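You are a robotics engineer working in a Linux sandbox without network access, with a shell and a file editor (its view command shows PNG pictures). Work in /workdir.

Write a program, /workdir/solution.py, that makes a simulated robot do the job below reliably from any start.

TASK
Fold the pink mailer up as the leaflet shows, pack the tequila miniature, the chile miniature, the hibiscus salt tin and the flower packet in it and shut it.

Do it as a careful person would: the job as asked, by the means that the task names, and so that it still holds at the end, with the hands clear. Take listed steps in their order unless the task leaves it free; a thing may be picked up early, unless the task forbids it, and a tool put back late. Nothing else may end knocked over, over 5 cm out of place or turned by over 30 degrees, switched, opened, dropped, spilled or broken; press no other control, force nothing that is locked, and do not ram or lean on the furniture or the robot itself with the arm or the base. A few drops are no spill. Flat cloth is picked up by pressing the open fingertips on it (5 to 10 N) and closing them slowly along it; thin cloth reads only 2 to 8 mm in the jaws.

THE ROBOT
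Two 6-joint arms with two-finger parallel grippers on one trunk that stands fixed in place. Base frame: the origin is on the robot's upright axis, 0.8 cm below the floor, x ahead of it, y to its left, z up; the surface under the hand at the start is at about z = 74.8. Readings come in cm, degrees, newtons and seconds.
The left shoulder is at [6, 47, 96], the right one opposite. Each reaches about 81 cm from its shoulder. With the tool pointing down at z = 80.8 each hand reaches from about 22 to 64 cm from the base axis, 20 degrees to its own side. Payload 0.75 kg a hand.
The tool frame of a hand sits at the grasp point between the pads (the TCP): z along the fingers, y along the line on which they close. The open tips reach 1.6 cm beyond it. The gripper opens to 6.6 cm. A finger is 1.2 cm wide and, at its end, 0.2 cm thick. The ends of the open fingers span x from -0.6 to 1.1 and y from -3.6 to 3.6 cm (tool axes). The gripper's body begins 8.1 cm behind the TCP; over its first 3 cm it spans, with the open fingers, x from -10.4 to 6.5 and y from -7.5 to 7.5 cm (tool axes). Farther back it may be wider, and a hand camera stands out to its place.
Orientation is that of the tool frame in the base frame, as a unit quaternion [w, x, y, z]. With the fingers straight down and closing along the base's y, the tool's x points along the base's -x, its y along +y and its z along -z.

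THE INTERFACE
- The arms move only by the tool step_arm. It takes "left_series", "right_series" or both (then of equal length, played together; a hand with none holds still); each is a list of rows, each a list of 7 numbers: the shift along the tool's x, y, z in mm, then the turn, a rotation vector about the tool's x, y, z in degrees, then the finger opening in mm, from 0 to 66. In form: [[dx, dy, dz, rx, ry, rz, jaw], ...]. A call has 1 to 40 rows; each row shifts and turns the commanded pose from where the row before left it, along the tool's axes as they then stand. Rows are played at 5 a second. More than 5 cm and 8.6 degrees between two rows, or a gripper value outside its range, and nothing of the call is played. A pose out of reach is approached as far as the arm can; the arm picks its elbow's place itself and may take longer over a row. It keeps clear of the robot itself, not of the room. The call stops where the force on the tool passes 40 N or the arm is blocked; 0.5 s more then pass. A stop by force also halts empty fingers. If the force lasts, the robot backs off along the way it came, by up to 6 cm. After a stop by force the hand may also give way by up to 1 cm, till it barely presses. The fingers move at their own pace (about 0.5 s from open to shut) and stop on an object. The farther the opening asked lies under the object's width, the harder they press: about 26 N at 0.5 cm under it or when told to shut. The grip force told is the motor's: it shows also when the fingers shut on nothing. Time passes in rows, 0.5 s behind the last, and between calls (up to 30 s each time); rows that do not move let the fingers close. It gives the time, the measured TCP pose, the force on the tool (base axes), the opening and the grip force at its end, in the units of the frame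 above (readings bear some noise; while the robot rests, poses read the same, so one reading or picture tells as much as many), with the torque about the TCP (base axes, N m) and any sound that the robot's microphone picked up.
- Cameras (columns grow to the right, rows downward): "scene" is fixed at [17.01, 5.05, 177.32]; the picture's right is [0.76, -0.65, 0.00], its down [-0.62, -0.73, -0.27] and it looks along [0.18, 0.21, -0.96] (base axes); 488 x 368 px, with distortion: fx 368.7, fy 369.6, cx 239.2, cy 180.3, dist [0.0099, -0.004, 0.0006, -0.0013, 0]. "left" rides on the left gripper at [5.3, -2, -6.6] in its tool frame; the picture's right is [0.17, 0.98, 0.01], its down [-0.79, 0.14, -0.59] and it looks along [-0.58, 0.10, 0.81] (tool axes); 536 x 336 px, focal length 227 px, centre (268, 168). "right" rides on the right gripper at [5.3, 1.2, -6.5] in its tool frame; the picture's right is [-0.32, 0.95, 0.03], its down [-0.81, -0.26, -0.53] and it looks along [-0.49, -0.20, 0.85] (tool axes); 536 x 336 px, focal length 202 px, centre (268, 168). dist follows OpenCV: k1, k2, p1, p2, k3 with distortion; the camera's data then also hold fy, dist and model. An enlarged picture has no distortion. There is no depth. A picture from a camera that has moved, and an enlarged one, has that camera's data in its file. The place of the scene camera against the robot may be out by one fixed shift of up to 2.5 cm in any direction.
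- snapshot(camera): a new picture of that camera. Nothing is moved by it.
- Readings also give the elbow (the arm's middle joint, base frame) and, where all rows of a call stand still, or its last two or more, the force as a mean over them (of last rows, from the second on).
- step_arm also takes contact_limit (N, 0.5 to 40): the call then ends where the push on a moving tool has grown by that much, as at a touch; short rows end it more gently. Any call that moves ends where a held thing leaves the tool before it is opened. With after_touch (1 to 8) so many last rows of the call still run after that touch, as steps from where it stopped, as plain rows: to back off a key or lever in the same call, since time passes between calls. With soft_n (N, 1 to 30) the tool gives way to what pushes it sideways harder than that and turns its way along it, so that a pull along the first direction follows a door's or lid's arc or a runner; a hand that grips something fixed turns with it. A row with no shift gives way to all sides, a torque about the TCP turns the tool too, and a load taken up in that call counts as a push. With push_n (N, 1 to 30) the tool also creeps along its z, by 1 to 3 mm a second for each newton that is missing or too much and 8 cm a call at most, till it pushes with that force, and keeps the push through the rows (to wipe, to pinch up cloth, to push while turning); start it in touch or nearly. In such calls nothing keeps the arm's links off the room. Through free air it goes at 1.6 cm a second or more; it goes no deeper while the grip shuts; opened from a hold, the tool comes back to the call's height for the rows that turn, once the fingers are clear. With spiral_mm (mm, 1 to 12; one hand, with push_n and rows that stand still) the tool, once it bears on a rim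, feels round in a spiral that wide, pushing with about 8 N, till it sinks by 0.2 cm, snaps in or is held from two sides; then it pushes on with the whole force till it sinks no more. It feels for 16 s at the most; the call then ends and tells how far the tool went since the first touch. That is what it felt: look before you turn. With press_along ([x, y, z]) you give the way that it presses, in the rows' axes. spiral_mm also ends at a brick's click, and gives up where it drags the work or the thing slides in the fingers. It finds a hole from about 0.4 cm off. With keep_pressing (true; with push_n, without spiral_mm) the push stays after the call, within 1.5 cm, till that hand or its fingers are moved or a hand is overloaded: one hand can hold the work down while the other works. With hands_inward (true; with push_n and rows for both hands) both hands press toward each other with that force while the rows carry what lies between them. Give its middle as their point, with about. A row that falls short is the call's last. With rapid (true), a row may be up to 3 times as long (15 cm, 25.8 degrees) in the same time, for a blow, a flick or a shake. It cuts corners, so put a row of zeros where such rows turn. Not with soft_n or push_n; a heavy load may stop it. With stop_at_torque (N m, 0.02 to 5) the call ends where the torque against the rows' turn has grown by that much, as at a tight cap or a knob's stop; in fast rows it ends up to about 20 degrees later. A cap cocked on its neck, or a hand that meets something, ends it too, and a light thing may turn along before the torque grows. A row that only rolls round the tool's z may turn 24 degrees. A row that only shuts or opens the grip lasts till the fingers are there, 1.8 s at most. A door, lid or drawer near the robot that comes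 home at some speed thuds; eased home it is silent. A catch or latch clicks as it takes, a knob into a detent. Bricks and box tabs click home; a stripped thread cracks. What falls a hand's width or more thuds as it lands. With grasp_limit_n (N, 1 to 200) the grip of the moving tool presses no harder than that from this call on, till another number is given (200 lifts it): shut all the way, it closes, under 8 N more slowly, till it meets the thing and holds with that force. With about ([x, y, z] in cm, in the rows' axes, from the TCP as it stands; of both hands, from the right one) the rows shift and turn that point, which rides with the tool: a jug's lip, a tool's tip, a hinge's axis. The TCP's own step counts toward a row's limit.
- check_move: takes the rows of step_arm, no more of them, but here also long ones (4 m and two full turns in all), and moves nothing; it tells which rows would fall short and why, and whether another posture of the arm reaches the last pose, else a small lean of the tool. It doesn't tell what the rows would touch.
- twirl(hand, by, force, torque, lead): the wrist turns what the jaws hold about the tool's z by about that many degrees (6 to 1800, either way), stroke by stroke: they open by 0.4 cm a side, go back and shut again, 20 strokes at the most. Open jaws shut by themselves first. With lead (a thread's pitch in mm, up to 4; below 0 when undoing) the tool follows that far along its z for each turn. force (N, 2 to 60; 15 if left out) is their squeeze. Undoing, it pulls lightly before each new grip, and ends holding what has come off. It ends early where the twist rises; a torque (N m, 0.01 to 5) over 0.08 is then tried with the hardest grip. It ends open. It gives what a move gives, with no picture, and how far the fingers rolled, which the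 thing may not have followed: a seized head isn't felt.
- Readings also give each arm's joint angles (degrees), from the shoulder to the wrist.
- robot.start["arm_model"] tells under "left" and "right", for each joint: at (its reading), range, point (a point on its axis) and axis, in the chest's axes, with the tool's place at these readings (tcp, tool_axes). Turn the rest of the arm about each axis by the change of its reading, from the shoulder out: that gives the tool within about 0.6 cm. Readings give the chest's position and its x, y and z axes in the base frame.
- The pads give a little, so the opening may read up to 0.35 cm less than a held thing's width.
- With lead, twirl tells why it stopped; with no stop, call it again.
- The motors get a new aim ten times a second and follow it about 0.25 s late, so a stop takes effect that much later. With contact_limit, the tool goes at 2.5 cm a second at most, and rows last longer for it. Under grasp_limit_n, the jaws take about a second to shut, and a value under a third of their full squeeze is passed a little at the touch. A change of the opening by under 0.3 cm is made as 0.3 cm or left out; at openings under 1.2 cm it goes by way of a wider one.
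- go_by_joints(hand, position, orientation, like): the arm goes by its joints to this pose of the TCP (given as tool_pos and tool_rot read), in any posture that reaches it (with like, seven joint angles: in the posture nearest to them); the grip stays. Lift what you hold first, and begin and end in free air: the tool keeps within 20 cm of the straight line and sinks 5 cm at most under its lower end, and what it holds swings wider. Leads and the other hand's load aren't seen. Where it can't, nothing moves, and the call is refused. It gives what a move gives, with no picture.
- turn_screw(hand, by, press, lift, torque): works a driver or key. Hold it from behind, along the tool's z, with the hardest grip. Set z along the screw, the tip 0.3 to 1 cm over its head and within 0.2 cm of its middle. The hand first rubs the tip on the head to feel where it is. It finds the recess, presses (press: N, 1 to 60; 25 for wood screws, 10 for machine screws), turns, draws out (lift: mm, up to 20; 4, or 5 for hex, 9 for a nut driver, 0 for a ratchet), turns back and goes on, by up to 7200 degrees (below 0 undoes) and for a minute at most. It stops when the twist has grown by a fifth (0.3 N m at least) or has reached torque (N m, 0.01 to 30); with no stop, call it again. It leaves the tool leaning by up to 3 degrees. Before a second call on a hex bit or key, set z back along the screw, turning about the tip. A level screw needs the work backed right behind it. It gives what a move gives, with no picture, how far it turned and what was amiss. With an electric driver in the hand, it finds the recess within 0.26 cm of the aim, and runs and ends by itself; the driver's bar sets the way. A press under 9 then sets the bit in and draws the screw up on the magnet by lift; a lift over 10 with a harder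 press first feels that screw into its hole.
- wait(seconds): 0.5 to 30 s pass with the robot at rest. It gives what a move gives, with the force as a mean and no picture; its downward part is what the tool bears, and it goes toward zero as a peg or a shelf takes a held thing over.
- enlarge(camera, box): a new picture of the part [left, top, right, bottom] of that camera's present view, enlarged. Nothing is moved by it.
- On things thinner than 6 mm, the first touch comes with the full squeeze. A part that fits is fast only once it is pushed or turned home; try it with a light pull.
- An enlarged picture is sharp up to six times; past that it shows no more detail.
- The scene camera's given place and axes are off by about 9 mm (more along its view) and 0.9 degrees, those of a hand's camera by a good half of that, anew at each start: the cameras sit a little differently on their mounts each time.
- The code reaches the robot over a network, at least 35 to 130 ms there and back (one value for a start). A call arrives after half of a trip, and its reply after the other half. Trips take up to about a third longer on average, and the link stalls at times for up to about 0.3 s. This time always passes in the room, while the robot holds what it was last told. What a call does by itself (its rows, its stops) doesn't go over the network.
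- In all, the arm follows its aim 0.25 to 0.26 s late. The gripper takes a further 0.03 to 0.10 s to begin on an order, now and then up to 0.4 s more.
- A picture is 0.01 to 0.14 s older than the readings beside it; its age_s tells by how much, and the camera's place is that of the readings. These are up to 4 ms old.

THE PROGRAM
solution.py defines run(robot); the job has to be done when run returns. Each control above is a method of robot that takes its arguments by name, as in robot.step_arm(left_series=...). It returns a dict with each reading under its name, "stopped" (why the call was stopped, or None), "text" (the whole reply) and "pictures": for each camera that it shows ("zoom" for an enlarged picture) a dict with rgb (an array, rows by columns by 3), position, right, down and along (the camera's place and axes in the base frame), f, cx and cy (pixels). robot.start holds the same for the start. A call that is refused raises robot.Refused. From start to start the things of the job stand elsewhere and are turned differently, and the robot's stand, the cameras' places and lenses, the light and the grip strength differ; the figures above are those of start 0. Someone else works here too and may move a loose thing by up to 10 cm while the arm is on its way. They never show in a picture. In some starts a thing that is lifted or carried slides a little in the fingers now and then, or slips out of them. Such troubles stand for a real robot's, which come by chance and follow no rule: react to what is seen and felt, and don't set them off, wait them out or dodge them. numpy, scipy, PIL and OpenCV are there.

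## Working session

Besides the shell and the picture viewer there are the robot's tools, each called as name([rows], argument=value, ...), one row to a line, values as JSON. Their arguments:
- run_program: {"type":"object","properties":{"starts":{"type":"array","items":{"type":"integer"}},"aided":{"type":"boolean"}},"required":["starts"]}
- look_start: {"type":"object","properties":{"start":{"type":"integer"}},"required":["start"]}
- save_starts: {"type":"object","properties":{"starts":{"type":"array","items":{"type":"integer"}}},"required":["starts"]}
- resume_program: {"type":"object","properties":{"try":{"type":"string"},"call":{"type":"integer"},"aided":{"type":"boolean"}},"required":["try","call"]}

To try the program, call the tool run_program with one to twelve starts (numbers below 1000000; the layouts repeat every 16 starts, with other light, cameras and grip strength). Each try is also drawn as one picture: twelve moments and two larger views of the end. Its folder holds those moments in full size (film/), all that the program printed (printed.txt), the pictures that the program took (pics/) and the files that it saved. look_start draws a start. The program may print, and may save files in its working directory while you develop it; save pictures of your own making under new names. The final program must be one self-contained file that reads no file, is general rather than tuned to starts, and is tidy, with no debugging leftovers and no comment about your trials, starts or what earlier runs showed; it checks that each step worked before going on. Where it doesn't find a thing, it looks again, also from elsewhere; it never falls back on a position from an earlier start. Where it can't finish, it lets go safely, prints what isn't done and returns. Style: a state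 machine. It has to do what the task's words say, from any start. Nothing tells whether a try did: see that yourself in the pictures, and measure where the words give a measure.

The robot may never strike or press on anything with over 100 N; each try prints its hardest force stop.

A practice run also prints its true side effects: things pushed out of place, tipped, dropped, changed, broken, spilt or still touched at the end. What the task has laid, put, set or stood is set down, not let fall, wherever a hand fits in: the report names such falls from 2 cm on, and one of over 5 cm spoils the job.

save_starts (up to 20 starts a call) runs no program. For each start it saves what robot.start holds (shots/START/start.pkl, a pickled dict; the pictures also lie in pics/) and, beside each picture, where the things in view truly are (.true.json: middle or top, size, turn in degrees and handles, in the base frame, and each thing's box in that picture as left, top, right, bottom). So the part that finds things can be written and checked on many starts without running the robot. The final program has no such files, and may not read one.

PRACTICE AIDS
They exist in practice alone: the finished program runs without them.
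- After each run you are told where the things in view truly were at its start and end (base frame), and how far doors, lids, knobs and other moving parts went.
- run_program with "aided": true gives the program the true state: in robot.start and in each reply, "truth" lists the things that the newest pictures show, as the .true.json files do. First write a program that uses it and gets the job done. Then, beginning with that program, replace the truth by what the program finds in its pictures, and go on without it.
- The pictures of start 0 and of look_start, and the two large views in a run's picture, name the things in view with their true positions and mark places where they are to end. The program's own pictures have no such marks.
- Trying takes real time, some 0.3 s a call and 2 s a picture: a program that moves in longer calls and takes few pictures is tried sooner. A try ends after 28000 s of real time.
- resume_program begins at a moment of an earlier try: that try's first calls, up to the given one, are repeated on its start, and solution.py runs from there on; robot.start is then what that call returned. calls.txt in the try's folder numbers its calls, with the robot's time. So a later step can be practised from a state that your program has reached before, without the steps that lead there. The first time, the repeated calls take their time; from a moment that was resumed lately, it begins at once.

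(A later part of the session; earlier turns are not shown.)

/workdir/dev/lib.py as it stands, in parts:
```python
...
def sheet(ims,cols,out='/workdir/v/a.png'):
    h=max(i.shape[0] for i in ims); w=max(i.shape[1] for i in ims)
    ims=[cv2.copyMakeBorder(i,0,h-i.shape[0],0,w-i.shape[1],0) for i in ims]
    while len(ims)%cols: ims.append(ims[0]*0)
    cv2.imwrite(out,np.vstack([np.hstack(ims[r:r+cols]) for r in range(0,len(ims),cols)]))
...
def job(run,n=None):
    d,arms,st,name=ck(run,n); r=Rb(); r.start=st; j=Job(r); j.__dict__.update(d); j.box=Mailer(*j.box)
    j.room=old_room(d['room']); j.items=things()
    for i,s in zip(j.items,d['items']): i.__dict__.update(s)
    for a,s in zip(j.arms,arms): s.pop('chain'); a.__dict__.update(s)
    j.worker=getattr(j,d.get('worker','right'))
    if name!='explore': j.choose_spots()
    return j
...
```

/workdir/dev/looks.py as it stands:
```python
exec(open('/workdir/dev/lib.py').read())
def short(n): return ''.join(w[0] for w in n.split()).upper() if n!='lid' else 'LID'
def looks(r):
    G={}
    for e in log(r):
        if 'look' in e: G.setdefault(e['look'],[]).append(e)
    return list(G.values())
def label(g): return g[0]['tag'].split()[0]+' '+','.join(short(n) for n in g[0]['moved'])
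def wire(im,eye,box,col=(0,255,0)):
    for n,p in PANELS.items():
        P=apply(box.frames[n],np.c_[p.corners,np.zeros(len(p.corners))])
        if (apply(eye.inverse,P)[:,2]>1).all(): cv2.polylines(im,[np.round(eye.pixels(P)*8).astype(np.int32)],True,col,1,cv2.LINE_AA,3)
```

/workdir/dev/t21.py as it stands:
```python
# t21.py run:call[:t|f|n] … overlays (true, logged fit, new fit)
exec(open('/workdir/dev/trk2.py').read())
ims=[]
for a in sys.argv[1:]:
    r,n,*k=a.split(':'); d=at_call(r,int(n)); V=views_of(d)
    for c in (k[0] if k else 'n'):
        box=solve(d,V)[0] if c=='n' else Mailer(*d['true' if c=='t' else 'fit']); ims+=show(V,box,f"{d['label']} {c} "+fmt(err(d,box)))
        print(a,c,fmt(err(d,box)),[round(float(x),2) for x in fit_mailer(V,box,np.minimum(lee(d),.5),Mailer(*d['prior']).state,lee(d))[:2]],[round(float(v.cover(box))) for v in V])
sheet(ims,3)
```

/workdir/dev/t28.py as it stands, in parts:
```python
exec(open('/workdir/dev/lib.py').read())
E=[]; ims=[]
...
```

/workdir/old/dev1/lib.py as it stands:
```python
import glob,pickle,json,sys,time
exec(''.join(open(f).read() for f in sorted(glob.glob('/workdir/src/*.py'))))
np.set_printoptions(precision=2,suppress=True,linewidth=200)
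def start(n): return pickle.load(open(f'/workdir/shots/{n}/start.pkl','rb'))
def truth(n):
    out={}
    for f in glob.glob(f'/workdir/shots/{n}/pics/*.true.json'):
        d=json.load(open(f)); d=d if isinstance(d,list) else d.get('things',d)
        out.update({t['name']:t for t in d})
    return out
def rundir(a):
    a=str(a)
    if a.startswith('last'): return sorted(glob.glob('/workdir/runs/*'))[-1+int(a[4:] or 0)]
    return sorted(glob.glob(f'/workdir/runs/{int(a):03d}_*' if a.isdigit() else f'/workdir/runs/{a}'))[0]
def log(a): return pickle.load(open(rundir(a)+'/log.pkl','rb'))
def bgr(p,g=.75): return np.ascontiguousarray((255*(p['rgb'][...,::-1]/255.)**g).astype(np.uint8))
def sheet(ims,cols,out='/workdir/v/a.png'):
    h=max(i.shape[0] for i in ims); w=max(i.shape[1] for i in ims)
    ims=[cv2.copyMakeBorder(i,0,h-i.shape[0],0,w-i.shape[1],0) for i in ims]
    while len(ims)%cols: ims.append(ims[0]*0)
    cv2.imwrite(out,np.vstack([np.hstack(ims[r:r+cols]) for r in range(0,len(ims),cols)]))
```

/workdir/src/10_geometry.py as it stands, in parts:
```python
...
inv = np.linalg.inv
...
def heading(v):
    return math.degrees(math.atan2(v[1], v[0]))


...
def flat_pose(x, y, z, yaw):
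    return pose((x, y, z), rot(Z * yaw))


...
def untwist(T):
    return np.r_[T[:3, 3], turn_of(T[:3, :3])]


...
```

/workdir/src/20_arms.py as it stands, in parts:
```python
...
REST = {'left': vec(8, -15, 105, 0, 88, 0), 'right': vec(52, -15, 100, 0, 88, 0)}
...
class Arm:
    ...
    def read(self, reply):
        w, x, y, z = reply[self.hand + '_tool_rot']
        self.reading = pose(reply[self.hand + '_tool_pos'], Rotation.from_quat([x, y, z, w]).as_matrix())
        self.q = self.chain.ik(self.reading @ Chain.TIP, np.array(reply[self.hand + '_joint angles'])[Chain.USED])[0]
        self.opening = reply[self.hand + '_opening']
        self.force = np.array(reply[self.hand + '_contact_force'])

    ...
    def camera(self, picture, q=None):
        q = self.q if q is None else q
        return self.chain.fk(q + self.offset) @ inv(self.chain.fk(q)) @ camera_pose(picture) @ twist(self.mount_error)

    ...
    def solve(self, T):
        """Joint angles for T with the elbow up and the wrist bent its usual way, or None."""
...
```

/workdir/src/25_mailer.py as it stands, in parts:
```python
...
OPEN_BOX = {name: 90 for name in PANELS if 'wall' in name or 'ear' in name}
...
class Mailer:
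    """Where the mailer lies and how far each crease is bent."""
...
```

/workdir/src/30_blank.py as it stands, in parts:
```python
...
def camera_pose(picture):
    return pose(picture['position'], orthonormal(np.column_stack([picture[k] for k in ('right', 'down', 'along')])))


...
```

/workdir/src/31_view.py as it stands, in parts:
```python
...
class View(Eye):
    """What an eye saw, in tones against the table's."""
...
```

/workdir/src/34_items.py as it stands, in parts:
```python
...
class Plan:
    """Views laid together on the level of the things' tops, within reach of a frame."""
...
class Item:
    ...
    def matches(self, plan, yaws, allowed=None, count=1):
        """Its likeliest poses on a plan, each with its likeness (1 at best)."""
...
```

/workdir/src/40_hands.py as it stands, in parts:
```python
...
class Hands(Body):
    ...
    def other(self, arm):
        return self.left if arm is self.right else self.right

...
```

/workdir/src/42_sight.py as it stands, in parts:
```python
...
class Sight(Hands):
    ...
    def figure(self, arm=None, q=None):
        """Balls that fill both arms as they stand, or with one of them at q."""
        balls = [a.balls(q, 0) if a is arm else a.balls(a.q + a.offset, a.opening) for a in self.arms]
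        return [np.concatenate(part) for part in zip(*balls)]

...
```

run_program(starts=[227,229,230,233], aided=true)

```text
start 227: the program ran to its end; ended at 969 s after 565 calls; force stops 0; side effects: none; picture: runs/093_start227/film.png
truly, at the start (base frame, cm): pink mailer middle [50.9, 17.7, 73.8], turned 103.0 degrees; tequila miniature middle [49.1, -16.7, 74.5], turned -115.0 degrees; pink mailer inside top [50.5, 17.6, 73.9], turned 103.0 degrees; chile miniature middle [52.7, 48.9, 74.5], turned 49.0 degrees; hibiscus salt tin middle [28.5, 49.0, 74.6], turned 166.0 degrees; flower packet middle [29.7, -12.2, 74.5], turned -89.0 degrees; pink mailer right inner wall middle [46.7, 36.8, 73.8], turned to 0.0 degrees (shut 90.0, open 0.0); pink mailer right back ear middle [39.7, 27.6, 73.8], turned to 0.0 degrees (shut 90.0, open 0.0); pink mailer right wall top middle [47.4, 33.6, 73.8], turned to 0.0 degrees (shut 90.0, open 0.0); pink mailer right outer wall middle [48.1, 30.3, 73.8], turned to -0.0 degrees (shut 90.0, open 0.0); pink mailer right lid wing middle [31.1, 24.5, 73.8], turned to 0.0 degrees (shut 90.0, open 0.0); pink mailer left lid wing middle [35.9, 3.1, 73.8], turned to 0.0 degrees (shut 90.0, open 0.0); pink mailer right front ear middle [56.9, 31.4, 73.8], turned to -0.0 degrees (shut 90.0, open 0.0); pink mailer tuck flap middle [25.4, 12.0, 73.8], turned to -0.0 degrees (shut 90.0, open 0.0); pink mailer back wall middle [42.2, 15.7, 73.8], turned to -0.0 degrees (shut 90.0, open 0.0); pink mailer lid middle [33.6, 13.8, 73.8], turned to -0.0 degrees (shut 90.0, open 0.0)
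truly, at the end (base frame, cm): pink mailer middle [36.3, 6.3, 73.8], turned -91.0 degrees; pink mailer right wall top middle [36.1, -3.3, 79.9], turned to 90.2 degrees (shut 90.0, open 0.0); pink mailer left wall top middle [36.5, 15.8, 80.0], turned to 80.2 degrees (shut 90.0, open 0.0); pink mailer right outer wall middle [36.1, -3.6, 76.9], turned to 89.5 degrees (shut 90.0, open 0.0); pink mailer right lid wing middle [36.1, -2.5, 77.4], turned to 89.0 degrees (shut 90.0, open 0.0); pink mailer left outer wall middle [36.5, 16.1, 76.9], turned to 89.6 degrees (shut 90.0, open 0.0); pink mailer right inner wall middle [36.1, -2.9, 76.9], turned to 89.2 degrees (shut 90.0, open 0.0); pink mailer left inner wall middle [36.5, 15.4, 77.0], turned to 99.1 degrees (shut 90.0, open 0.0); pink mailer lid middle [36.3, 6.3, 79.7], turned to 91.1 degrees (shut 90.0, open 0.0); pink mailer front wall middle [30.4, 6.4, 76.8], turned to 89.1 degrees (shut 90.0, open 0.0); pink mailer tuck flap middle [30.7, 6.4, 76.7], turned to 88.5 degrees (shut 90.0, open 0.0)
truly, parts that move: pink mailer right inner wall turns from 90 (shut) to 0 (open) degrees: 0 at the start, 0 to 100.3 on the way, 89.2 at the end; pink mailer right back ear turns from 90 (shut) to 0 (open) degrees: 0 at the start, -14.3 to 145.4 on the way, 89.5 at the end; pink mailer right wall top turns from 90 (shut) to 0 (open) degrees: 0 at the start, 0 to 98.8 on the way, 90.2 at the end; pink mailer right outer wall turns from 90 (shut) to 0 (open) degrees: -0 at the start, -0 to 90.5 on the way, 89.5 at the end; pink mailer right lid wing turns from 90 (shut) to 0 (open) degrees: 0 at the start, -0.3 to 90.3 on the way, 89 at the end; pink mailer left lid wing turns from 90 (shut) to 0 (open) degrees: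 0 at the start, 0 to 89 on the way, 89 at the end; pink mailer right front ear turns from 90 (shut) to 0 (open) degrees: -0 at the start, -17.5 to 153.9 on the way, 89.5 at the end; pink mailer tuck flap turns from 90 (shut) to 0 (open) degrees: -0 at the start, -12.2 to 126.1 on the way, 88.5 at the end

start 229: the program ran to its end; ended at 1084 s after 616 calls; force stops 0; side effects: none; picture: runs/093_start229/film.png
truly, at the start (base frame, cm): pink mailer middle [35.3, 15.9, 74.5], turned -137.0 degrees; tequila miniature middle [23.3, -16.3, 75.3], turned -89.0 degrees; pink mailer inside top [35.6, 15.7, 74.6], turned -137.0 degrees; chile miniature middle [29.8, 41.2, 75.3], turned -125.0 degrees; hibiscus salt tin middle [46.4, 44.7, 75.2], turned -153.0 degrees; flower packet middle [48.7, -14.7, 75.3], turned -135.0 degrees; pink mailer right back ear middle [32.4, 1.3, 74.5], turned to 0.0 degrees (shut 90.0, open 0.0); pink mailer right outer wall middle [25.8, 7.2, 74.5], turned to -0.0 degrees (shut 90.0, open 0.0); pink mailer right wall top middle [23.3, 4.9, 74.5], turned to 0.0 degrees (shut 90.0, open 0.0); pink mailer right inner wall middle [20.9, 2.7, 74.5], turned to 0.0 degrees (shut 90.0, open 0.0); pink mailer right lid wing middle [39.3, -4.6, 74.5], turned to 0.0 degrees (shut 90.0, open 0.0); pink mailer back wall middle [41.4, 9.4, 74.5], turned to -0.0 degrees (shut 90.0, open 0.0); pink mailer lid middle [47.3, 2.9, 74.5], turned to -0.0 degrees (shut 90.0, open 0.0); pink mailer front wall middle [29.3, 22.5, 74.5], turned to 0.0 degrees (shut 90.0, open 0.0); pink mailer tuck flap middle [53.0, -3.3, 74.5], turned to -0.0 degrees (shut 90.0, open 0.0); pink mailer left back ear middle [50.2, 17.7, 74.5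], turned to 0.0 degrees (shut 90.0, open 0.0)
truly, at the end (base frame, cm): pink mailer middle [36.0, 7.3, 74.5], turned -90.0 degrees; pink mailer left wall top middle [35.9, 16.8, 80.6], turned to 82.4 degrees (shut 90.0, open 0.0); pink mailer right wall top middle [36.0, -2.2, 80.6], turned to 82.1 degrees (shut 90.0, open 0.0); pink mailer left outer wall middle [35.9, 17.1, 77.5], turned to 89.6 degrees (shut 90.0, open 0.0); pink mailer right front ear middle [32.7, -2.2, 77.4], turned to 89.5 degrees (shut 90.0, open 0.0); pink mailer left lid wing middle [36.0, 16.0, 78.1], turned to 89.0 degrees (shut 90.0, open 0.0); pink mailer left inner wall middle [35.9, 16.4, 77.7], turned to 96.8 degrees (shut 90.0, open 0.0); pink mailer right outer wall middle [36.0, -2.6, 77.5], turned to 89.6 degrees (shut 90.0, open 0.0); pink mailer right lid wing middle [36.0, -1.5, 78.1], turned to 89.0 degrees (shut 90.0, open 0.0); pink mailer right inner wall middle [36.0, -1.9, 77.7], turned to 97.1 degrees (shut 90.0, open 0.0); pink mailer lid middle [36.0, 7.3, 80.3], turned to 91.1 degrees (shut 90.0, open 0.0); vodka bottle middle [36.3, -59.8, 93.2], turned -138.0 degrees; pink mailer front wall middle [30.0, 7.3, 77.5], turned to 89.2 degrees (shut 90.0, open 0.0); pink mailer tuck flap middle [30.3, 7.3, 77.4], turned to 88.5 degrees (shut 90.0, open 0.0)
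truly, parts that move: pink mailer right back ear turns from 90 (shut) to 0 (open) degrees: 0 at the start, -17.7 to 142.8 on the way, 89.5 at the end; pink mailer right outer wall turns from 90 (shut) to 0 (open) degrees: -0 at the start, -0 to 90.4 on the way, 89.6 at the end; pink mailer right wall top turns from 90 (shut) to 0 (open) degrees: 0 at the start, 0 to 99 on the way, 82.1 at the end; pink mailer right inner wall turns from 90 (shut) to 0 (open) degrees: 0 at the start, 0 to 102.4 on the way, 97.1 at the end; pink mailer right lid wing turns from 90 (shut) to 0 (open) degrees: 0 at the start, 0 to 92 on the way, 89 at the end; pink mailer back wall turns from 90 (shut) to 0 (open) degrees: -0 at the start, -0.2 to 143.9 on the way, 91.2 at the end; pink mailer lid turns from 90 (shut) to 0 (open) degrees: -0 at the start, -24.5 to 91.1 on the way, 91.1 at the end; pink mailer front wall turns from 90 (shut) to 0 (open) degrees: 0 at the start, 0 to 146.3 on the way, 89.2 at the end
front_wall: the front wall stands at 46 degrees
front_wall: the front wall stands at 42 degrees

start 230: the program ran to its end; ended at 1094 s after 617 calls; force stops 0; side effects: none; picture: runs/093_start230/film.png
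truly, at the start (base frame, cm): pink mailer middle [33.6, 8.9, 74.7], turned -71.0 degrees; tequila miniature middle [23.4, -11.4, 75.5], turned 0.0 degrees; pink mailer inside top [34.0, 9.0, 74.9], turned -71.0 degrees; chile miniature middle [33.5, 52.5, 75.5], turned 29.0 degrees; hibiscus salt tin middle [56.0, 29.7, 75.4], turned 24.0 degrees; flower packet middle [50.0, -9.4, 75.5], turned -162.0 degrees; pink mailer left back ear middle [37.9, 23.2, 74.7], turned to 0.0 degrees (shut 90.0, open 0.0); pink mailer left inner wall middle [27.1, 27.4, 74.7], turned to 0.0 degrees (shut 90.0, open 0.0); pink mailer left wall top middle [28.2, 24.2, 74.7], turned to 0.0 degrees (shut 90.0, open 0.0); pink mailer left outer wall middle [29.3, 21.0, 74.7], turned to -0.0 degrees (shut 90.0, open 0.0); pink mailer left lid wing middle [46.8, 25.1, 74.7], turned to 0.0 degrees (shut 90.0, open 0.0); pink mailer right front ear middle [29.3, -5.5, 74.7], turned to -0.0 degrees (shut 90.0, open 0.0); pink mailer right outer wall middle [37.9, -3.3, 74.7], turned to -0.0 degrees (shut 90.0, open 0.0); pink mailer right wall top middle [39.0, -6.5, 74.7], turned to 0.0 degrees (shut 90.0, open 0.0); pink mailer front wall middle [25.2, 5.9, 74.7], turned to 0.0 degrees (shut 90.0, open 0.0); pink mailer right inner wall middle [40.1, -9.7, 74.7], turned to 0.0 degrees (shut 90.0, open 0.0)
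truly, at the end (base frame, cm): pink mailer middle [36.2, 5.7, 74.7], turned -93.0 degrees; pink mailer right wall top middle [35.8, -3.8, 80.8], turned to 89.5 degrees (shut 90.0, open 0.0); pink mailer left wall top middle [36.7, 15.2, 80.9], turned to 87.5 degrees (shut 90.0, open 0.0); pink mailer right outer wall middle [35.8, -4.1, 77.8], turned to 89.5 degrees (shut 90.0, open 0.0); pink mailer right lid wing middle [35.8, -3.0, 78.4], turned to 89.0 degrees (shut 90.0, open 0.0); pink mailer right inner wall middle [35.8, -3.4, 77.8], turned to 89.9 degrees (shut 90.0, open 0.0); pink mailer left outer wall middle [36.7, 15.6, 77.8], turned to 89.6 degrees (shut 90.0, open 0.0); pink mailer left lid wing middle [36.7, 14.5, 78.4], turned to 89.0 degrees (shut 90.0, open 0.0); pink mailer left inner wall middle [36.6, 14.9, 77.9], turned to 91.9 degrees (shut 90.0, open 0.0); pink mailer lid middle [36.3, 5.7, 80.6], turned to 91.1 degrees (shut 90.0, open 0.0); pink mailer front wall middle [30.3, 6.0, 77.8], turned to 89.2 degrees (shut 90.0, open 0.0); pink mailer tuck flap middle [30.6, 6.0, 77.7], turned to 88.5 degrees (shut 90.0, open 0.0); vodka bottle middle [37.6, -61.4, 93.8], turned -117.0 degrees
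truly, parts that move: pink mailer left back ear turns from 90 (shut) to 0 (open) degrees: 0 at the start, -19.6 to 145.3 on the way, 89.5 at the end; pink mailer left inner wall turns from 90 (shut) to 0 (open) degrees: 0 at the start, -0.4 to 110 on the way, 91.9 at the end; pink mailer left wall top turns from 90 (shut) to 0 (open) degrees: 0 at the start, -1.2 to 98.3 on the way, 87.5 at the end; pink mailer left outer wall turns from 90 (shut) to 0 (open) degrees: -0 at the start, -0 to 90.3 on the way, 89.6 at the end; pink mailer left lid wing turns from 90 (shut) to 0 (open) degrees: 0 at the start, -1.7 to 91.5 on the way, 89 at the end; pink mailer right front ear turns from 90 (shut) to 0 (open) degrees: -0 at the start, -13.8 to 152.2 on the way, 89.5 at the end; pink mailer right outer wall turns from 90 (shut) to 0 (open) degrees: -0 at the start, -0 to 90.4 on the way, 89.5 at the end; pink mailer right wall top turns from 90 (shut) to 0 (open) degrees: 0 at the start, 0 to 98.6 on the way, 89.5 at the end
clear: the flower packet is not where it was

start 233: the program ran to its end; ended at 1044 s after 629 calls; force stops 0; side effects: none; picture: runs/093_start233/film.png
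truly, at the start (base frame, cm): pink mailer middle [31.8, 16.8, 74.4], turned -39.0 degrees; tequila miniature middle [22.1, 50.1, 75.2], turned 34.0 degrees; pink mailer inside top [32.1, 17.1, 74.5], turned -39.0 degrees; chile miniature middle [27.6, -9.7, 75.2], turned -47.0 degrees; hibiscus salt tin middle [40.2, 48.9, 75.1], turned 177.0 degrees; flower packet middle [42.7, -13.9, 75.2], turned -4.0 degrees; pink mailer front wall middle [26.2, 9.8, 74.4], turned to 0.0 degrees (shut 90.0, open 0.0); pink mailer right front ear middle [35.7, 2.3, 74.4], turned to -0.0 degrees (shut 90.0, open 0.0); pink mailer right outer wall middle [41.9, 8.7, 74.4], turned to -0.0 degrees (shut 90.0, open 0.0); pink mailer left front ear middle [16.8, 17.5, 74.4], turned to -0.0 degrees (shut 90.0, open 0.0); pink mailer right wall top middle [44.5, 6.6, 74.4], turned to 0.0 degrees (shut 90.0, open 0.0); pink mailer right inner wall middle [47.1, 4.5, 74.4], turned to 0.0 degrees (shut 90.0, open 0.0); pink mailer left outer wall middle [21.8, 24.8, 74.4], turned to -0.0 degrees (shut 90.0, open 0.0); pink mailer back wall middle [37.4, 23.8, 74.4], turned to -0.0 degrees (shut 90.0, open 0.0); pink mailer right back ear middle [46.8, 16.1, 74.4], turned to 0.0 degrees (shut 90.0, open 0.0); pink mailer left wall top middle [19.1, 27.0, 74.4], turned to 0.0 degrees (shut 90.0, open 0.0)
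truly, at the end (base frame, cm): pink mailer middle [35.2, 6.9, 74.4], turned -97.0 degrees; pink mailer right wall top middle [34.1, -2.6, 80.5], turned to 83.0 degrees (shut 90.0, open 0.0); pink mailer left wall top middle [36.4, 16.3, 80.5], turned to 80.1 degrees (shut 90.0, open 0.0); vodka bottle middle [44.0, -48.4, 92.4], turned -101.0 degrees; pink mailer right front ear middle [30.8, -2.1, 77.3], turned to 89.5 degrees (shut 90.0, open 0.0); pink mailer right outer wall middle [34.0, -2.9, 77.4], turned to 89.6 degrees (shut 90.0, open 0.0); pink mailer right lid wing middle [34.2, -1.8, 78.0], turned to 89.0 degrees (shut 90.0, open 0.0); pink mailer right inner wall middle [34.1, -2.2, 77.6], turned to 96.3 degrees (shut 90.0, open 0.0); pink mailer left front ear middle [33.1, 16.7, 77.3], turned to 89.5 degrees (shut 90.0, open 0.0); pink mailer left outer wall middle [36.4, 16.7, 77.4], turned to 89.6 degrees (shut 90.0, open 0.0); pink mailer left lid wing middle [36.3, 15.6, 78.0], turned to 89.0 degrees (shut 90.0, open 0.0); pink mailer left inner wall middle [36.4, 16.0, 77.6], turned to 99.1 degrees (shut 90.0, open 0.0); pink mailer lid middle [35.3, 6.9, 80.2], turned to 91.1 degrees (shut 90.0, open 0.0); dry vermouth bottle middle [58.1, -50.0, 112.9], turned -136.0 degrees; pink mailer front wall middle [29.3, 7.6, 77.4], turned to 89.1 degrees (shut 90.0, open 0.0); pink mailer tuck flap middle [29.6, 7.6, 77.3], turned to 88.5 degrees (shut 90.0, open 0.0)
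truly, parts that move: pink mailer front wall turns from 90 (shut) to 0 (open) degrees: 0 at the start, 0 to 142.1 on the way, 89.1 at the end; pink mailer right front ear turns from 90 (shut) to 0 (open) degrees: -0 at the start, -12.3 to 152.8 on the way, 89.5 at the end; pink mailer right outer wall turns from 90 (shut) to 0 (open) degrees: -0 at the start, -0 to 90.4 on the way, 89.6 at the end; pink mailer left front ear turns from 90 (shut) to 0 (open) degrees: -0 at the start, -12.3 to 145.8 on the way, 89.5 at the end; pink mailer right wall top turns from 90 (shut) to 0 (open) degrees: 0 at the start, 0 to 98.4 on the way, 83 at the end; pink mailer right inner wall turns from 90 (shut) to 0 (open) degrees: 0 at the start, -3.5 to 107.6 on the way, 96.3 at the end; pink mailer left outer wall turns from 90 (shut) to 0 (open) degrees: -0 at the start, -0 to 90.4 on the way, 89.6 at the end; pink mailer back wall turns from 90 (shut) to 0 (open) degrees: -0 at the start, -0.1 to 143.8 on the way, 91.2 at the end
clear: the flower packet is not where it was
```

```bash
cd /workdir && grep -E "front_wall|recover" runs/093_start229/out.txt | cut -c1-150; grep -E "front_wall" runs/093_start230/out.txt | cut -c1-150; cat dev/trk2.py; cat > /tmp/s.py <<'EOF'
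exec(open('/workdir/dev/lib.py').read())
ims=[]
for n in sys.argv[2:]:
    im=cv2.imread(f'/workdir/runs/{sys.argv[1]}/pics/{n}.png'); im=(255*(im/255.)**.75).astype(np.uint8); k=min(420/im.shape[1],300/im.shape[0]); im=cv2.resize(im,None,fx=k,fy=k,interpolation=cv2.INTER_AREA); cv2.putText(im,n,(3,13),0,.45,(0,255,255),1); ims.append(im)
sheet(ims,3)
EOF
python3 /tmp/s.py 092_start233 545_left 556_zoom 557_left 581_zoom 583_right 606_left 629_right 631_zoom 730_left
```

```text
=== front_wall at call 157, 268s, cpu 20
[167] front_wall:  | [ 0.2 -0.2  0.2] 0.84 | err -0.03 -0.12 +0.1 
[186] front_wall: FW=46 | [ 0.   0.2 -0.5] 0.74 | err +0.01 +0.02 -0.3 FW-86
TROUBLE front_wall the front wall stands at 46 degrees
[193] recover: FW=80 | [ 0.   0.1 -0.2] 0.58 | err +0.01 +0.10 -0.5 
[197] recover: FW=76 | [ 0.1 -0.   0.4] 0.69 | err +0.08 +0.10 -0.2 
[201] front_wall:  | [-0.1 -0.1 -0.1] 0.60 | err +0.00 +0.05 -0.2 
[206] front_wall: FW=42 | [ 0.   0.1 -0.1] 0.73 | err +0.02 +0.12 -0.3 FW-93
TROUBLE front_wall the front wall stands at 42 degrees
[213] recover: FW=79 | [ 0.   0.  -0.2] 0.58 | err +0.05 +0.15 -0.5 
[217] recover: FW=79 | [ 0.1 -0.1  0.7] 0.71 | err +0.15 +0.05 +0.1 
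[221] front_wall:  | [-0.  -0.  -0.1] 0.63 | err +0.11 +0.04 -0.0 
[226] front_wall: FW=137 | [-0.2  0.  -0.4] 0.76 | err -0.04 +0.05 -0.4 
[233] front_wall: FW=141 LFE=-8 RFE=-11 | [ 0.   0.7 -0.4] 0.71 | err -0.09 +0.24 -0.8 LFE+5
=== front_wall at call 196, 321s, cpu 25
[205] front_wall:  | [-0.  0.  0.] 0.86 | err +0.02 -0.03 +0.1 
[222] front_wall: FW=134 | [-0.1 -0.  -0.3] 0.78 | err -0.04 -0.06 +0.0 
[229] front_wall: FW=137 LFE=-6 RFE=-7 | [-0.   1.  -0.8] 0.69 | err -0.08 +0.25 -0.7 
exec(open('/workdir/dev/looks.py').read())
def data(r):
    f=f'/workdir/v/L_{r}.pkl'
    if os.path.exists(f): return pickle.load(open(f,'rb'))
    j=job(r); out=[]
    for g in looks(r):
        e=g[0]; B=[a.balls(e['arms'][a.hand]['q'],e['arms'][a.hand]['opening']) for a in j.arms]; known={n for x in g for n,t in x['truth'].items() if 'now' in t}
        out.append(dict(label=label(g),n=int(g[-1]['tag'].split('#')[1]),prior=e['box'],true=e.get('true',e['fit']),fit=e['fit'],moved=e['moved'],slack=e['slack'],locked=e['locked'],known=known,
            views=[(x['pic'],cam_of(x),np.vstack([b[0] for b in B]),np.concatenate([b[1] for b in B]),j.tone[x['cam']]) for x in g]))
    pickle.dump(out,open(f,'wb')); return out
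def views_of(d): return [View(*v) for v in d['views']]
def lee(d): return np.r_[vec(.5,.5,1.5)*d['slack'],[.4 if n in d['locked'] else 8 if n in d['moved'] else 1.5 for n in NAMES[1:]]]
def solve(d,V=None):
    m,share,box=track_mailer(V or views_of(d),Mailer(*d['prior']),lee(d)); return box,share
def err(d,box):
    T=Mailer(*d['true']); e=box.state-T.state; e[:2]=T.place[:2,:2].T@e[:2]; e[2]=wrap(e[2]); e[3:]*=[n in d['known'] and n not in d['locked'] for n in NAMES[1:]]; return e
def fmt(e,t=2.5,sd=0): return f'{e[0]:+.2f} {e[1]:+.2f} {e[2]:+.1f} '+' '.join(f'{short(n)}{a:+.0f}' for i,(n,a) in enumerate(zip(NAMES[1:],e[3:])) if abs(a)>t)+f' ({sd:.2f})'
def show(V,box,tag=''):
    ims=[]
    for i,v in enumerate(V):
        im=bgr(v.picture); v.focus(box); m=np.zeros_like(v.clear,bool); m[::6,::6]=v.clear[::6,::6]==0; im[m]=(255,128,0)
        points,panels,across,shading=visible_edges(v,box)
        if len(points):
            at,normal,_,by=edge_slopes(v,box,points,panels,across); miss,trust=edge_offsets(v,at,normal,shading,2.5*np.hypot(1,.05*norm(by[:,:3],axis=1)))
            for a,n,m,t,sh in zip(at,normal,miss,trust,shading):
                cv2.line(im,tuple(np.round(a*8).astype(int)),tuple(np.round((a+n*m*(t>.4))*8).astype(int)),(0,0,255) if t<.4 else (0,255,255) if sh else (255,255,0),2,cv2.LINE_8,3)
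        cv2.putText(im,tag*(i==0),(4,14),0,.45,(0,255,255),1); ims.append(im)
    return ims
def at_call(r,n): return min(data(r),key=lambda d:abs(d['n']-n))
```

View /workdir/v/a.png

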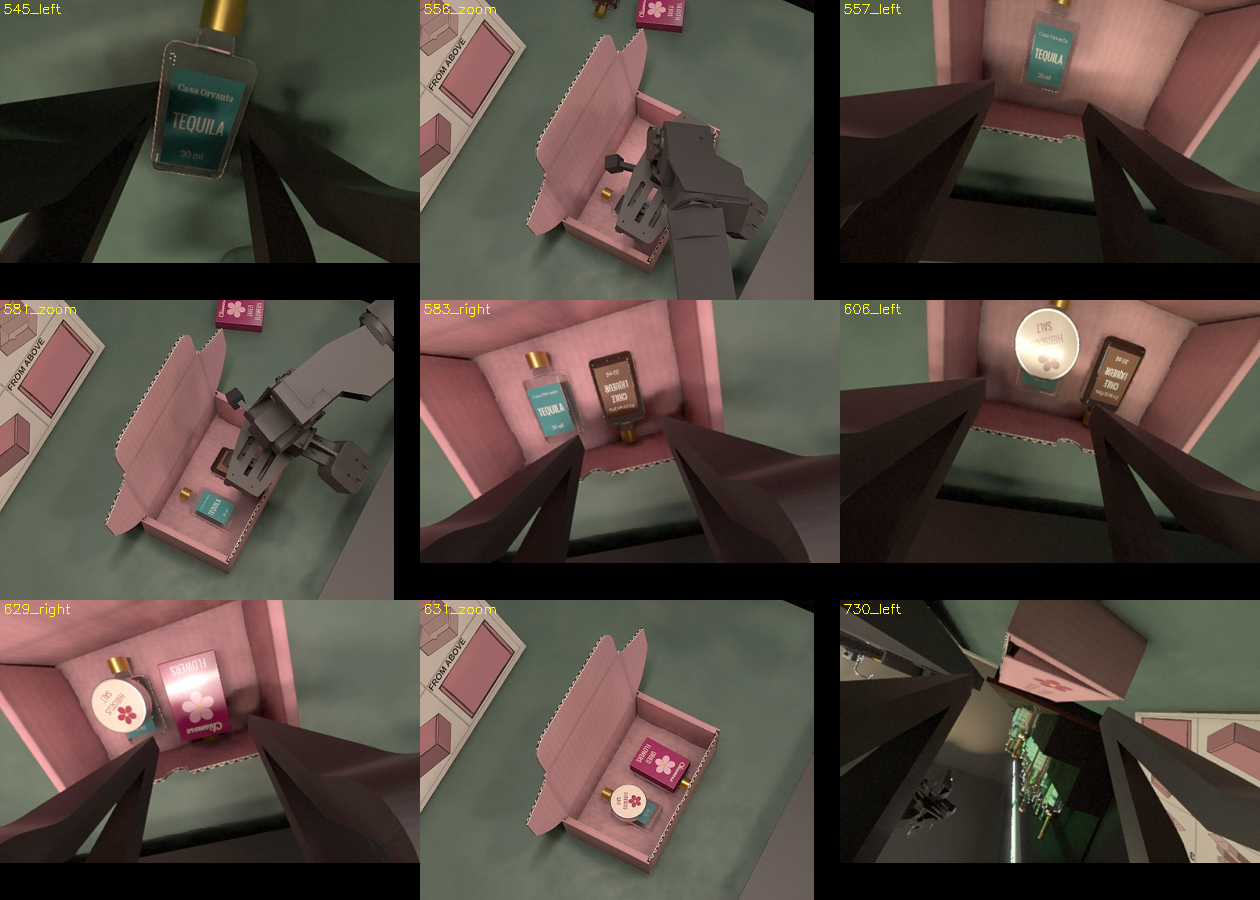

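```bash
cd /workdir && python3 /tmp/s.py 092_start233 562_right 567_right 570_right; cp v/a.png v/b.png; python3 dev/t21.py 093_start229:186:tf; grep -nE "^pack|confirm|down|grasp|>>" runs/091_start217/out.txt | tail -32 | cut -c1-150; sed -n '515,545p' runs/092_start233/calls.txt | cut -c1-150
```

```text
093_start229:186:tf t +0.00 +0.00 +0.0  (0.00) [368.67, 0.73] [150, 287, 391]
093_start229:186:tf f +0.01 +0.02 -0.3 FW-86 (0.00) [368.28, 0.71] [150, 287, 398]
29:  grasp tequila miniature 4.0
30:  confirm teq 0.82 [ 0.1 -0.1  0. ]
31:  down 4.0 [-0.11  0.32  0.02  0.47  0.37  0.06]
32:  confirm teq 0.82 [-0.2  0.2  2. ]
100:   >> 344 stopped in row 13 (right hand): the held thing left the tool; the commanded pose is now the measured one
102:   >> 349 heard: click, click
128:   >> 433 heard: click, click
136:pack tequila miniature [  23.71   48.81 -176.  ] 2.22
137:  confirm teq 0.79 [0.1 0.  0. ]
138:  confirm teq 0.8 [-0.1  0.1  0. ]
139:  grasp tequila miniature 3.85
140:  confirm teq 0.78 [0.  0.2 2. ]
141:  down 3.85 [ 0.13 -0.21  0.03 -0.42 -0.48 -0.07]
144:pack chile miniature [ 54.81 -18.54 103.  ] 2.78
145:  confirm chi 0.77 [ 0.  0. -0.]
146:  confirm chi 0.77 [ 0.  0. -0.]
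147:  grasp chile miniature 3.85
148:  confirm chi 0.78 [ 0.   0.2 -0. ]
149:  down 3.85 [-0.06 -0.14  0.11 -0.05  0.44 -0.08]
152:pack hibiscus salt tin [40.9 48.4  0. ] 2.92
153:  confirm hib 0.83 [ 0.  -0.1  0. ]
154:  confirm hib 0.7 [0.  0.1 0. ]
155:  grasp hibiscus salt tin 4.62
156:  confirm hib 0.61 [ 0.  -0.1  0. ]
157:   >> 514 stopped in row 3 (left hand): the held thing left the tool; the commanded pose is now the measured one
158:  down 3.85 [-0.02  0.11 -0.21 -0.01 -0.15  0.62]
161:pack flower packet [ 45.73 -18.63  23.  ] 2.46
162:  confirm flo 0.82 [-0.4  0.  -0. ]
163:  confirm flo 0.78 [ 0.   0.1 -2. ]
164:  grasp flower packet 4.62
165:  confirm flo 0.78 [-0.1  0.1  2. ]
166:  down 4.62 [ 0.23 -0.04 -0.09 -0.31 -0.39 -0.41]
515 847.6 s snapshot
516 849.1 s step_arm
517 851.5 s step_arm
518 851.5 s snapshot
519 857.9 s enlarge
520 866.5 s step_arm
521 869.5 s step_arm
522 870.2 s step_arm
523 871.0 s step_arm
524 871.8 s step_arm
525 872.9 s step_arm
526 875.0 s wait
527 876.1 s step_arm
528 878.7 s step_arm
529 878.8 s enlarge
530 878.8 s snapshot
531 878.9 s snapshot
532 882.7 s step_arm
533 885.5 s step_arm
534 885.6 s snapshot
535 887.4 s step_arm
536 888.2 s step_arm
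537 888.9 s step_arm
538 889.7 s step_arm
539 889.8 s snapshot
540 891.2 s step_arm
541 893.5 s step_arm
542 893.6 s snapshot
543 893.7 s enlarge
544 901.5 s step_arm
545 902.3 s step_arm
```

View /workdir/v/b.png

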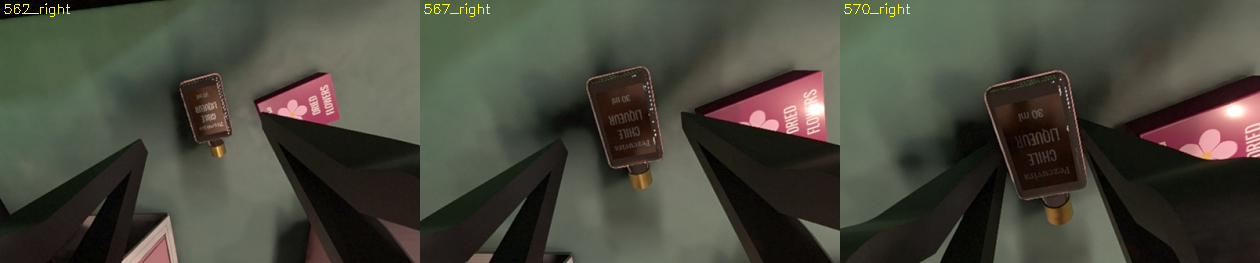

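View /workdir/v/a.png

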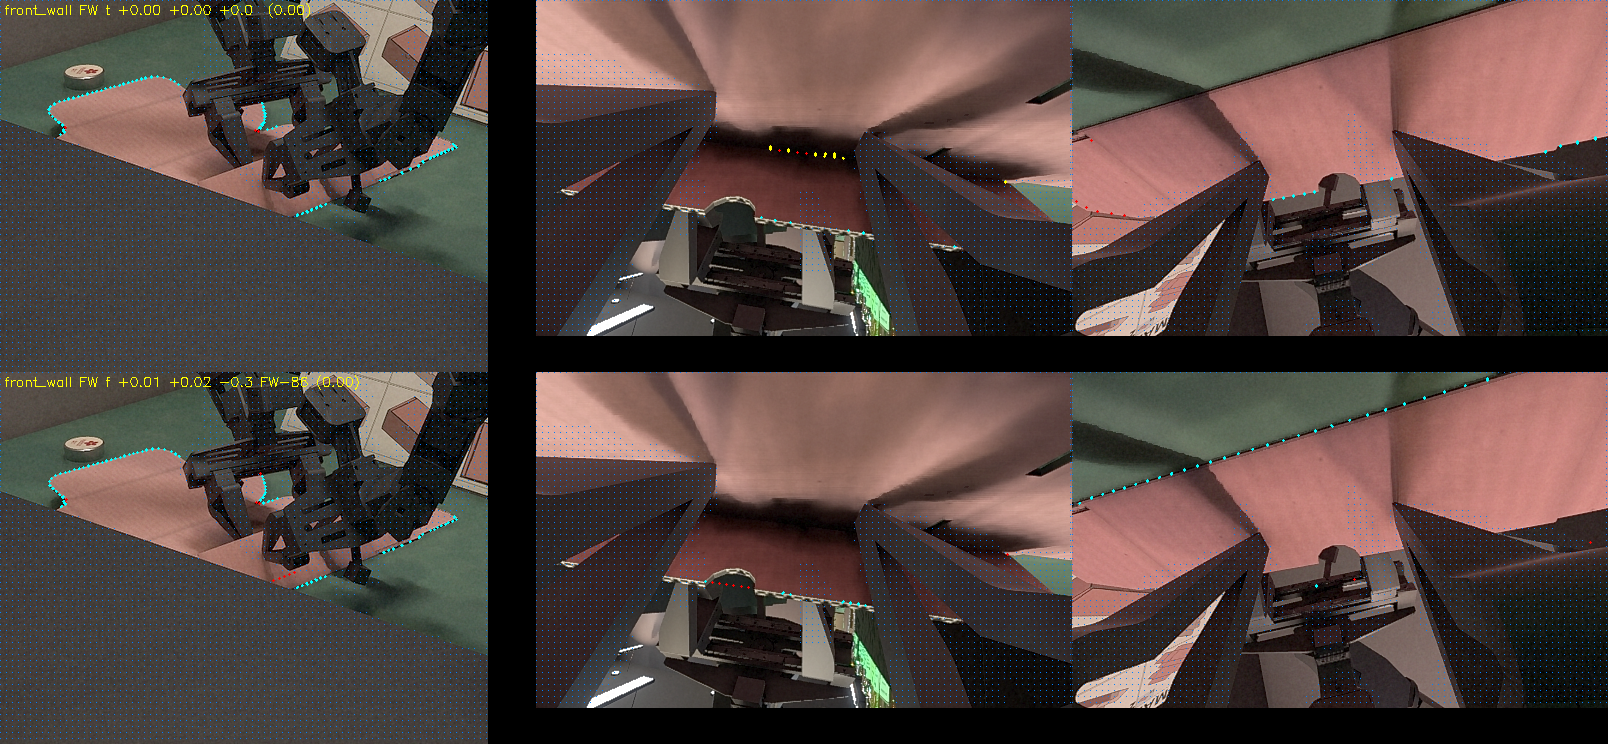

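```bash
cd /workdir && cat dev/t25.py; grep -l "front wall stands" runs/*/out.txt; cat > dev/unaided.py <<'EOF'
exec(open('/workdir/dev/lib.py').read())
def picture_of(run,name):
    p=json.load(open(f'/workdir/runs/{run}/pics/{name}.json')); p['rgb']=cv2.imread(f'/workdir/runs/{run}/pics/{name}.png')[...,::-1].copy(); return p
def hand_view_of(j,run,name,opening):
    p=picture_of(run,name); a=getattr(j,name.split('_')[1]); T=camera_pose(p)@inv(a.mount); a.q=a.solve(T); a.opening=opening
    o=j.other(a); o.q=REST[o.hand]-o.offset
    return View(p,a.camera(p),*j.figure(),j.tone[a.hand])
EOF
cat > /tmp/t.py <<'EOF'
exec(open('/workdir/dev/unaided.py').read())
j=job('093_start233'); j.box=Mailer(j.pack_spot,OPEN_BOX); it=j.items[1]
for n,o in (('562_right',6.6),('567_right',6.6),('570_right',3.85)):
    v=hand_view_of(j,'092_start233',n,o); T=j.right.tip; F=flat_pose(*T[:2,3],j.table,heading(T[:3,0]))
    pl=Plan([v],F,(6,6),0.2,j.box)
    for yaws in (np.arange(-10,11,5),np.arange(170,191,5)):
        l,P=it.matches(pl,yaws)[0]; print(n,round(float(l),3),untwist(inv(F)@P)[[0,1,5]],P[:2,3])
EOF
python3 /tmp/t.py; grep -E "^pack chi" -A6 runs/093_start233/out.txt
```

```text
# t25.py run cam calls… : all panel outlines of the true mailer on the pictures of one camera
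exec(open('/workdir/dev/lib.py').read())
r,cam=sys.argv[1:3]; ims=[]
for e in log(r):
    n=int(e['tag'].split('#')[1])
    if e['cam']==cam and any(0<=int(c)-n<3 for c in sys.argv[3:]) and 'true' in e:
        box=Mailer(*e['true']); im=bgr(e['pic']); C=inv(cam_of(e))
        for name,p in PANELS.items():
            at=pixels(e['pic'],apply(C@box.frames[name],np.c_[p.corners,np.full(len(p.corners),-CARD)]))
            cv2.polylines(im,[np.round(at*8).astype(np.int32)],True,(255,255,0),1,cv2.LINE_AA,3)
        cv2.putText(im,str(n),(4,14),0,.5,(0,255,255)); ims.append(im); print(n,{k:v for k,v in e['pic'].items() if k!='rgb'})
sheet(ims,3)
runs/078_start33/out.txt
runs/093_start229/out.txt
562_right 0.691 [ 0.6  0.  -0. ] [ 54.94 -19.01]
562_right 0.812 [ -1.2   0.  180. ] [ 54.62 -17.24]
567_right 0.691 [ 1.  -0.4 -0. ] [ 54.91 -18.82]
567_right 0.8 [ -0.8  -0.2 180. ] [ 54.72 -17.02]
570_right 0.712 [ 1. -0. -0.] [ 54.95 -18.94]
570_right 0.814 [ -1.   0. 180.] [ 54.52 -16.99]
pack chile miniature [ 46.   -19.86 133.  ] 2.85
  confirm chi 0.83 [-0.1 -0.1  2. ]
  confirm chi 0.85 [ 0.1  0.  -0. ]
  grasp chile miniature 3.84
  confirm chi 0.83 [ 0.  -0.1 -0. ]
  down 3.84 [0.03 0.18 0.06 0.5  0.02 0.01]
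[513] pack:  | [ 0.  -0.   0.2] 0.74 | err -0.03 +0.11 +0.0 
```

```bash
cd /workdir && cat > /tmp/t.py <<'EOF'
exec(open('/workdir/dev/unaided.py').read())
j=job('093_start233'); j.box=Mailer(j.pack_spot,OPEN_BOX); ims=[]
L=[e for e in log('093_start233') if e['cam']=='right' and 'look' not in e and 480<int(e['tag'].split('#')[1])<513]
print([e['tag'] for e in L], sorted(os.listdir('runs/093_start233/pics'))[-160:-100:3])
for run,n,o,k in (('092_start233','545_left',3.85,0),('092_start233','567_right',6.6,1),('092_start233','570_right',3.85,1),('092_start233','618_right',4.5,3)):
    it=j.items[k]; v=hand_view_of(j,run,n,o); T=getattr(j,n[4:]).tip; F=flat_pose(*T[:2,3],j.table,heading(T[:3,0]))
    pl=Plan([v],F,(6,6),0.2,j.box); ims.append(bgr(v.picture))
    for yaws in (np.arange(-10,11,5),np.arange(170,191,5)):
        l,P=it.matches(pl,yaws)[0]; print(n,round(float(l),3),untwist(inv(F)@P)[[0,1,5]],P[:2,3],T[2,3]-j.table)
ims+=[bgr(e['pic']) for e in L[-2:]]
sheet(ims,3)
EOF
python3 /tmp/t.py
```

```text
[' #494', ' #498', ' #501'] ['437_right.json', '443_zoom.png', '445_right.json', '450_zoom.png', '452_right.json', '467_zoom.png', '469_right.json', '476_zoom.png', '478_right.json', '483_zoom.png', '485_right.json', '494_zoom.png', '496_right.json', '506_zoom.png', '508_right.json', '514_zoom.png', '516_right.json', '518_left.png', '526_left.json', '527_zoom.png']
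545_left 0.793 [0.2 0.  0. ] [24.87 48.65] 0.6867511740600065
545_left 0.597 [ -1.8   0.  180. ] [26.64 47.73] 0.6867511740600065
567_right 0.691 [ 1.  -0.4 -0. ] [ 54.91 -18.82] 3.036728399809178
567_right 0.8 [ -0.8  -0.2 180. ] [ 54.72 -17.02] 3.036728399809178
570_right 0.712 [ 1. -0. -0.] [ 54.95 -18.94] 0.1274675297092358
570_right 0.814 [ -1.   0. 180.] [ 54.52 -16.99] 0.1274675297092358
618_right 0.694 [-0.8  0.  -5. ] [ 46.54 -17.66] 0.5315831054260229
618_right 0.706 [ -0.8   0.  175. ] [ 46.54 -17.66] 0.5315831054260229
```

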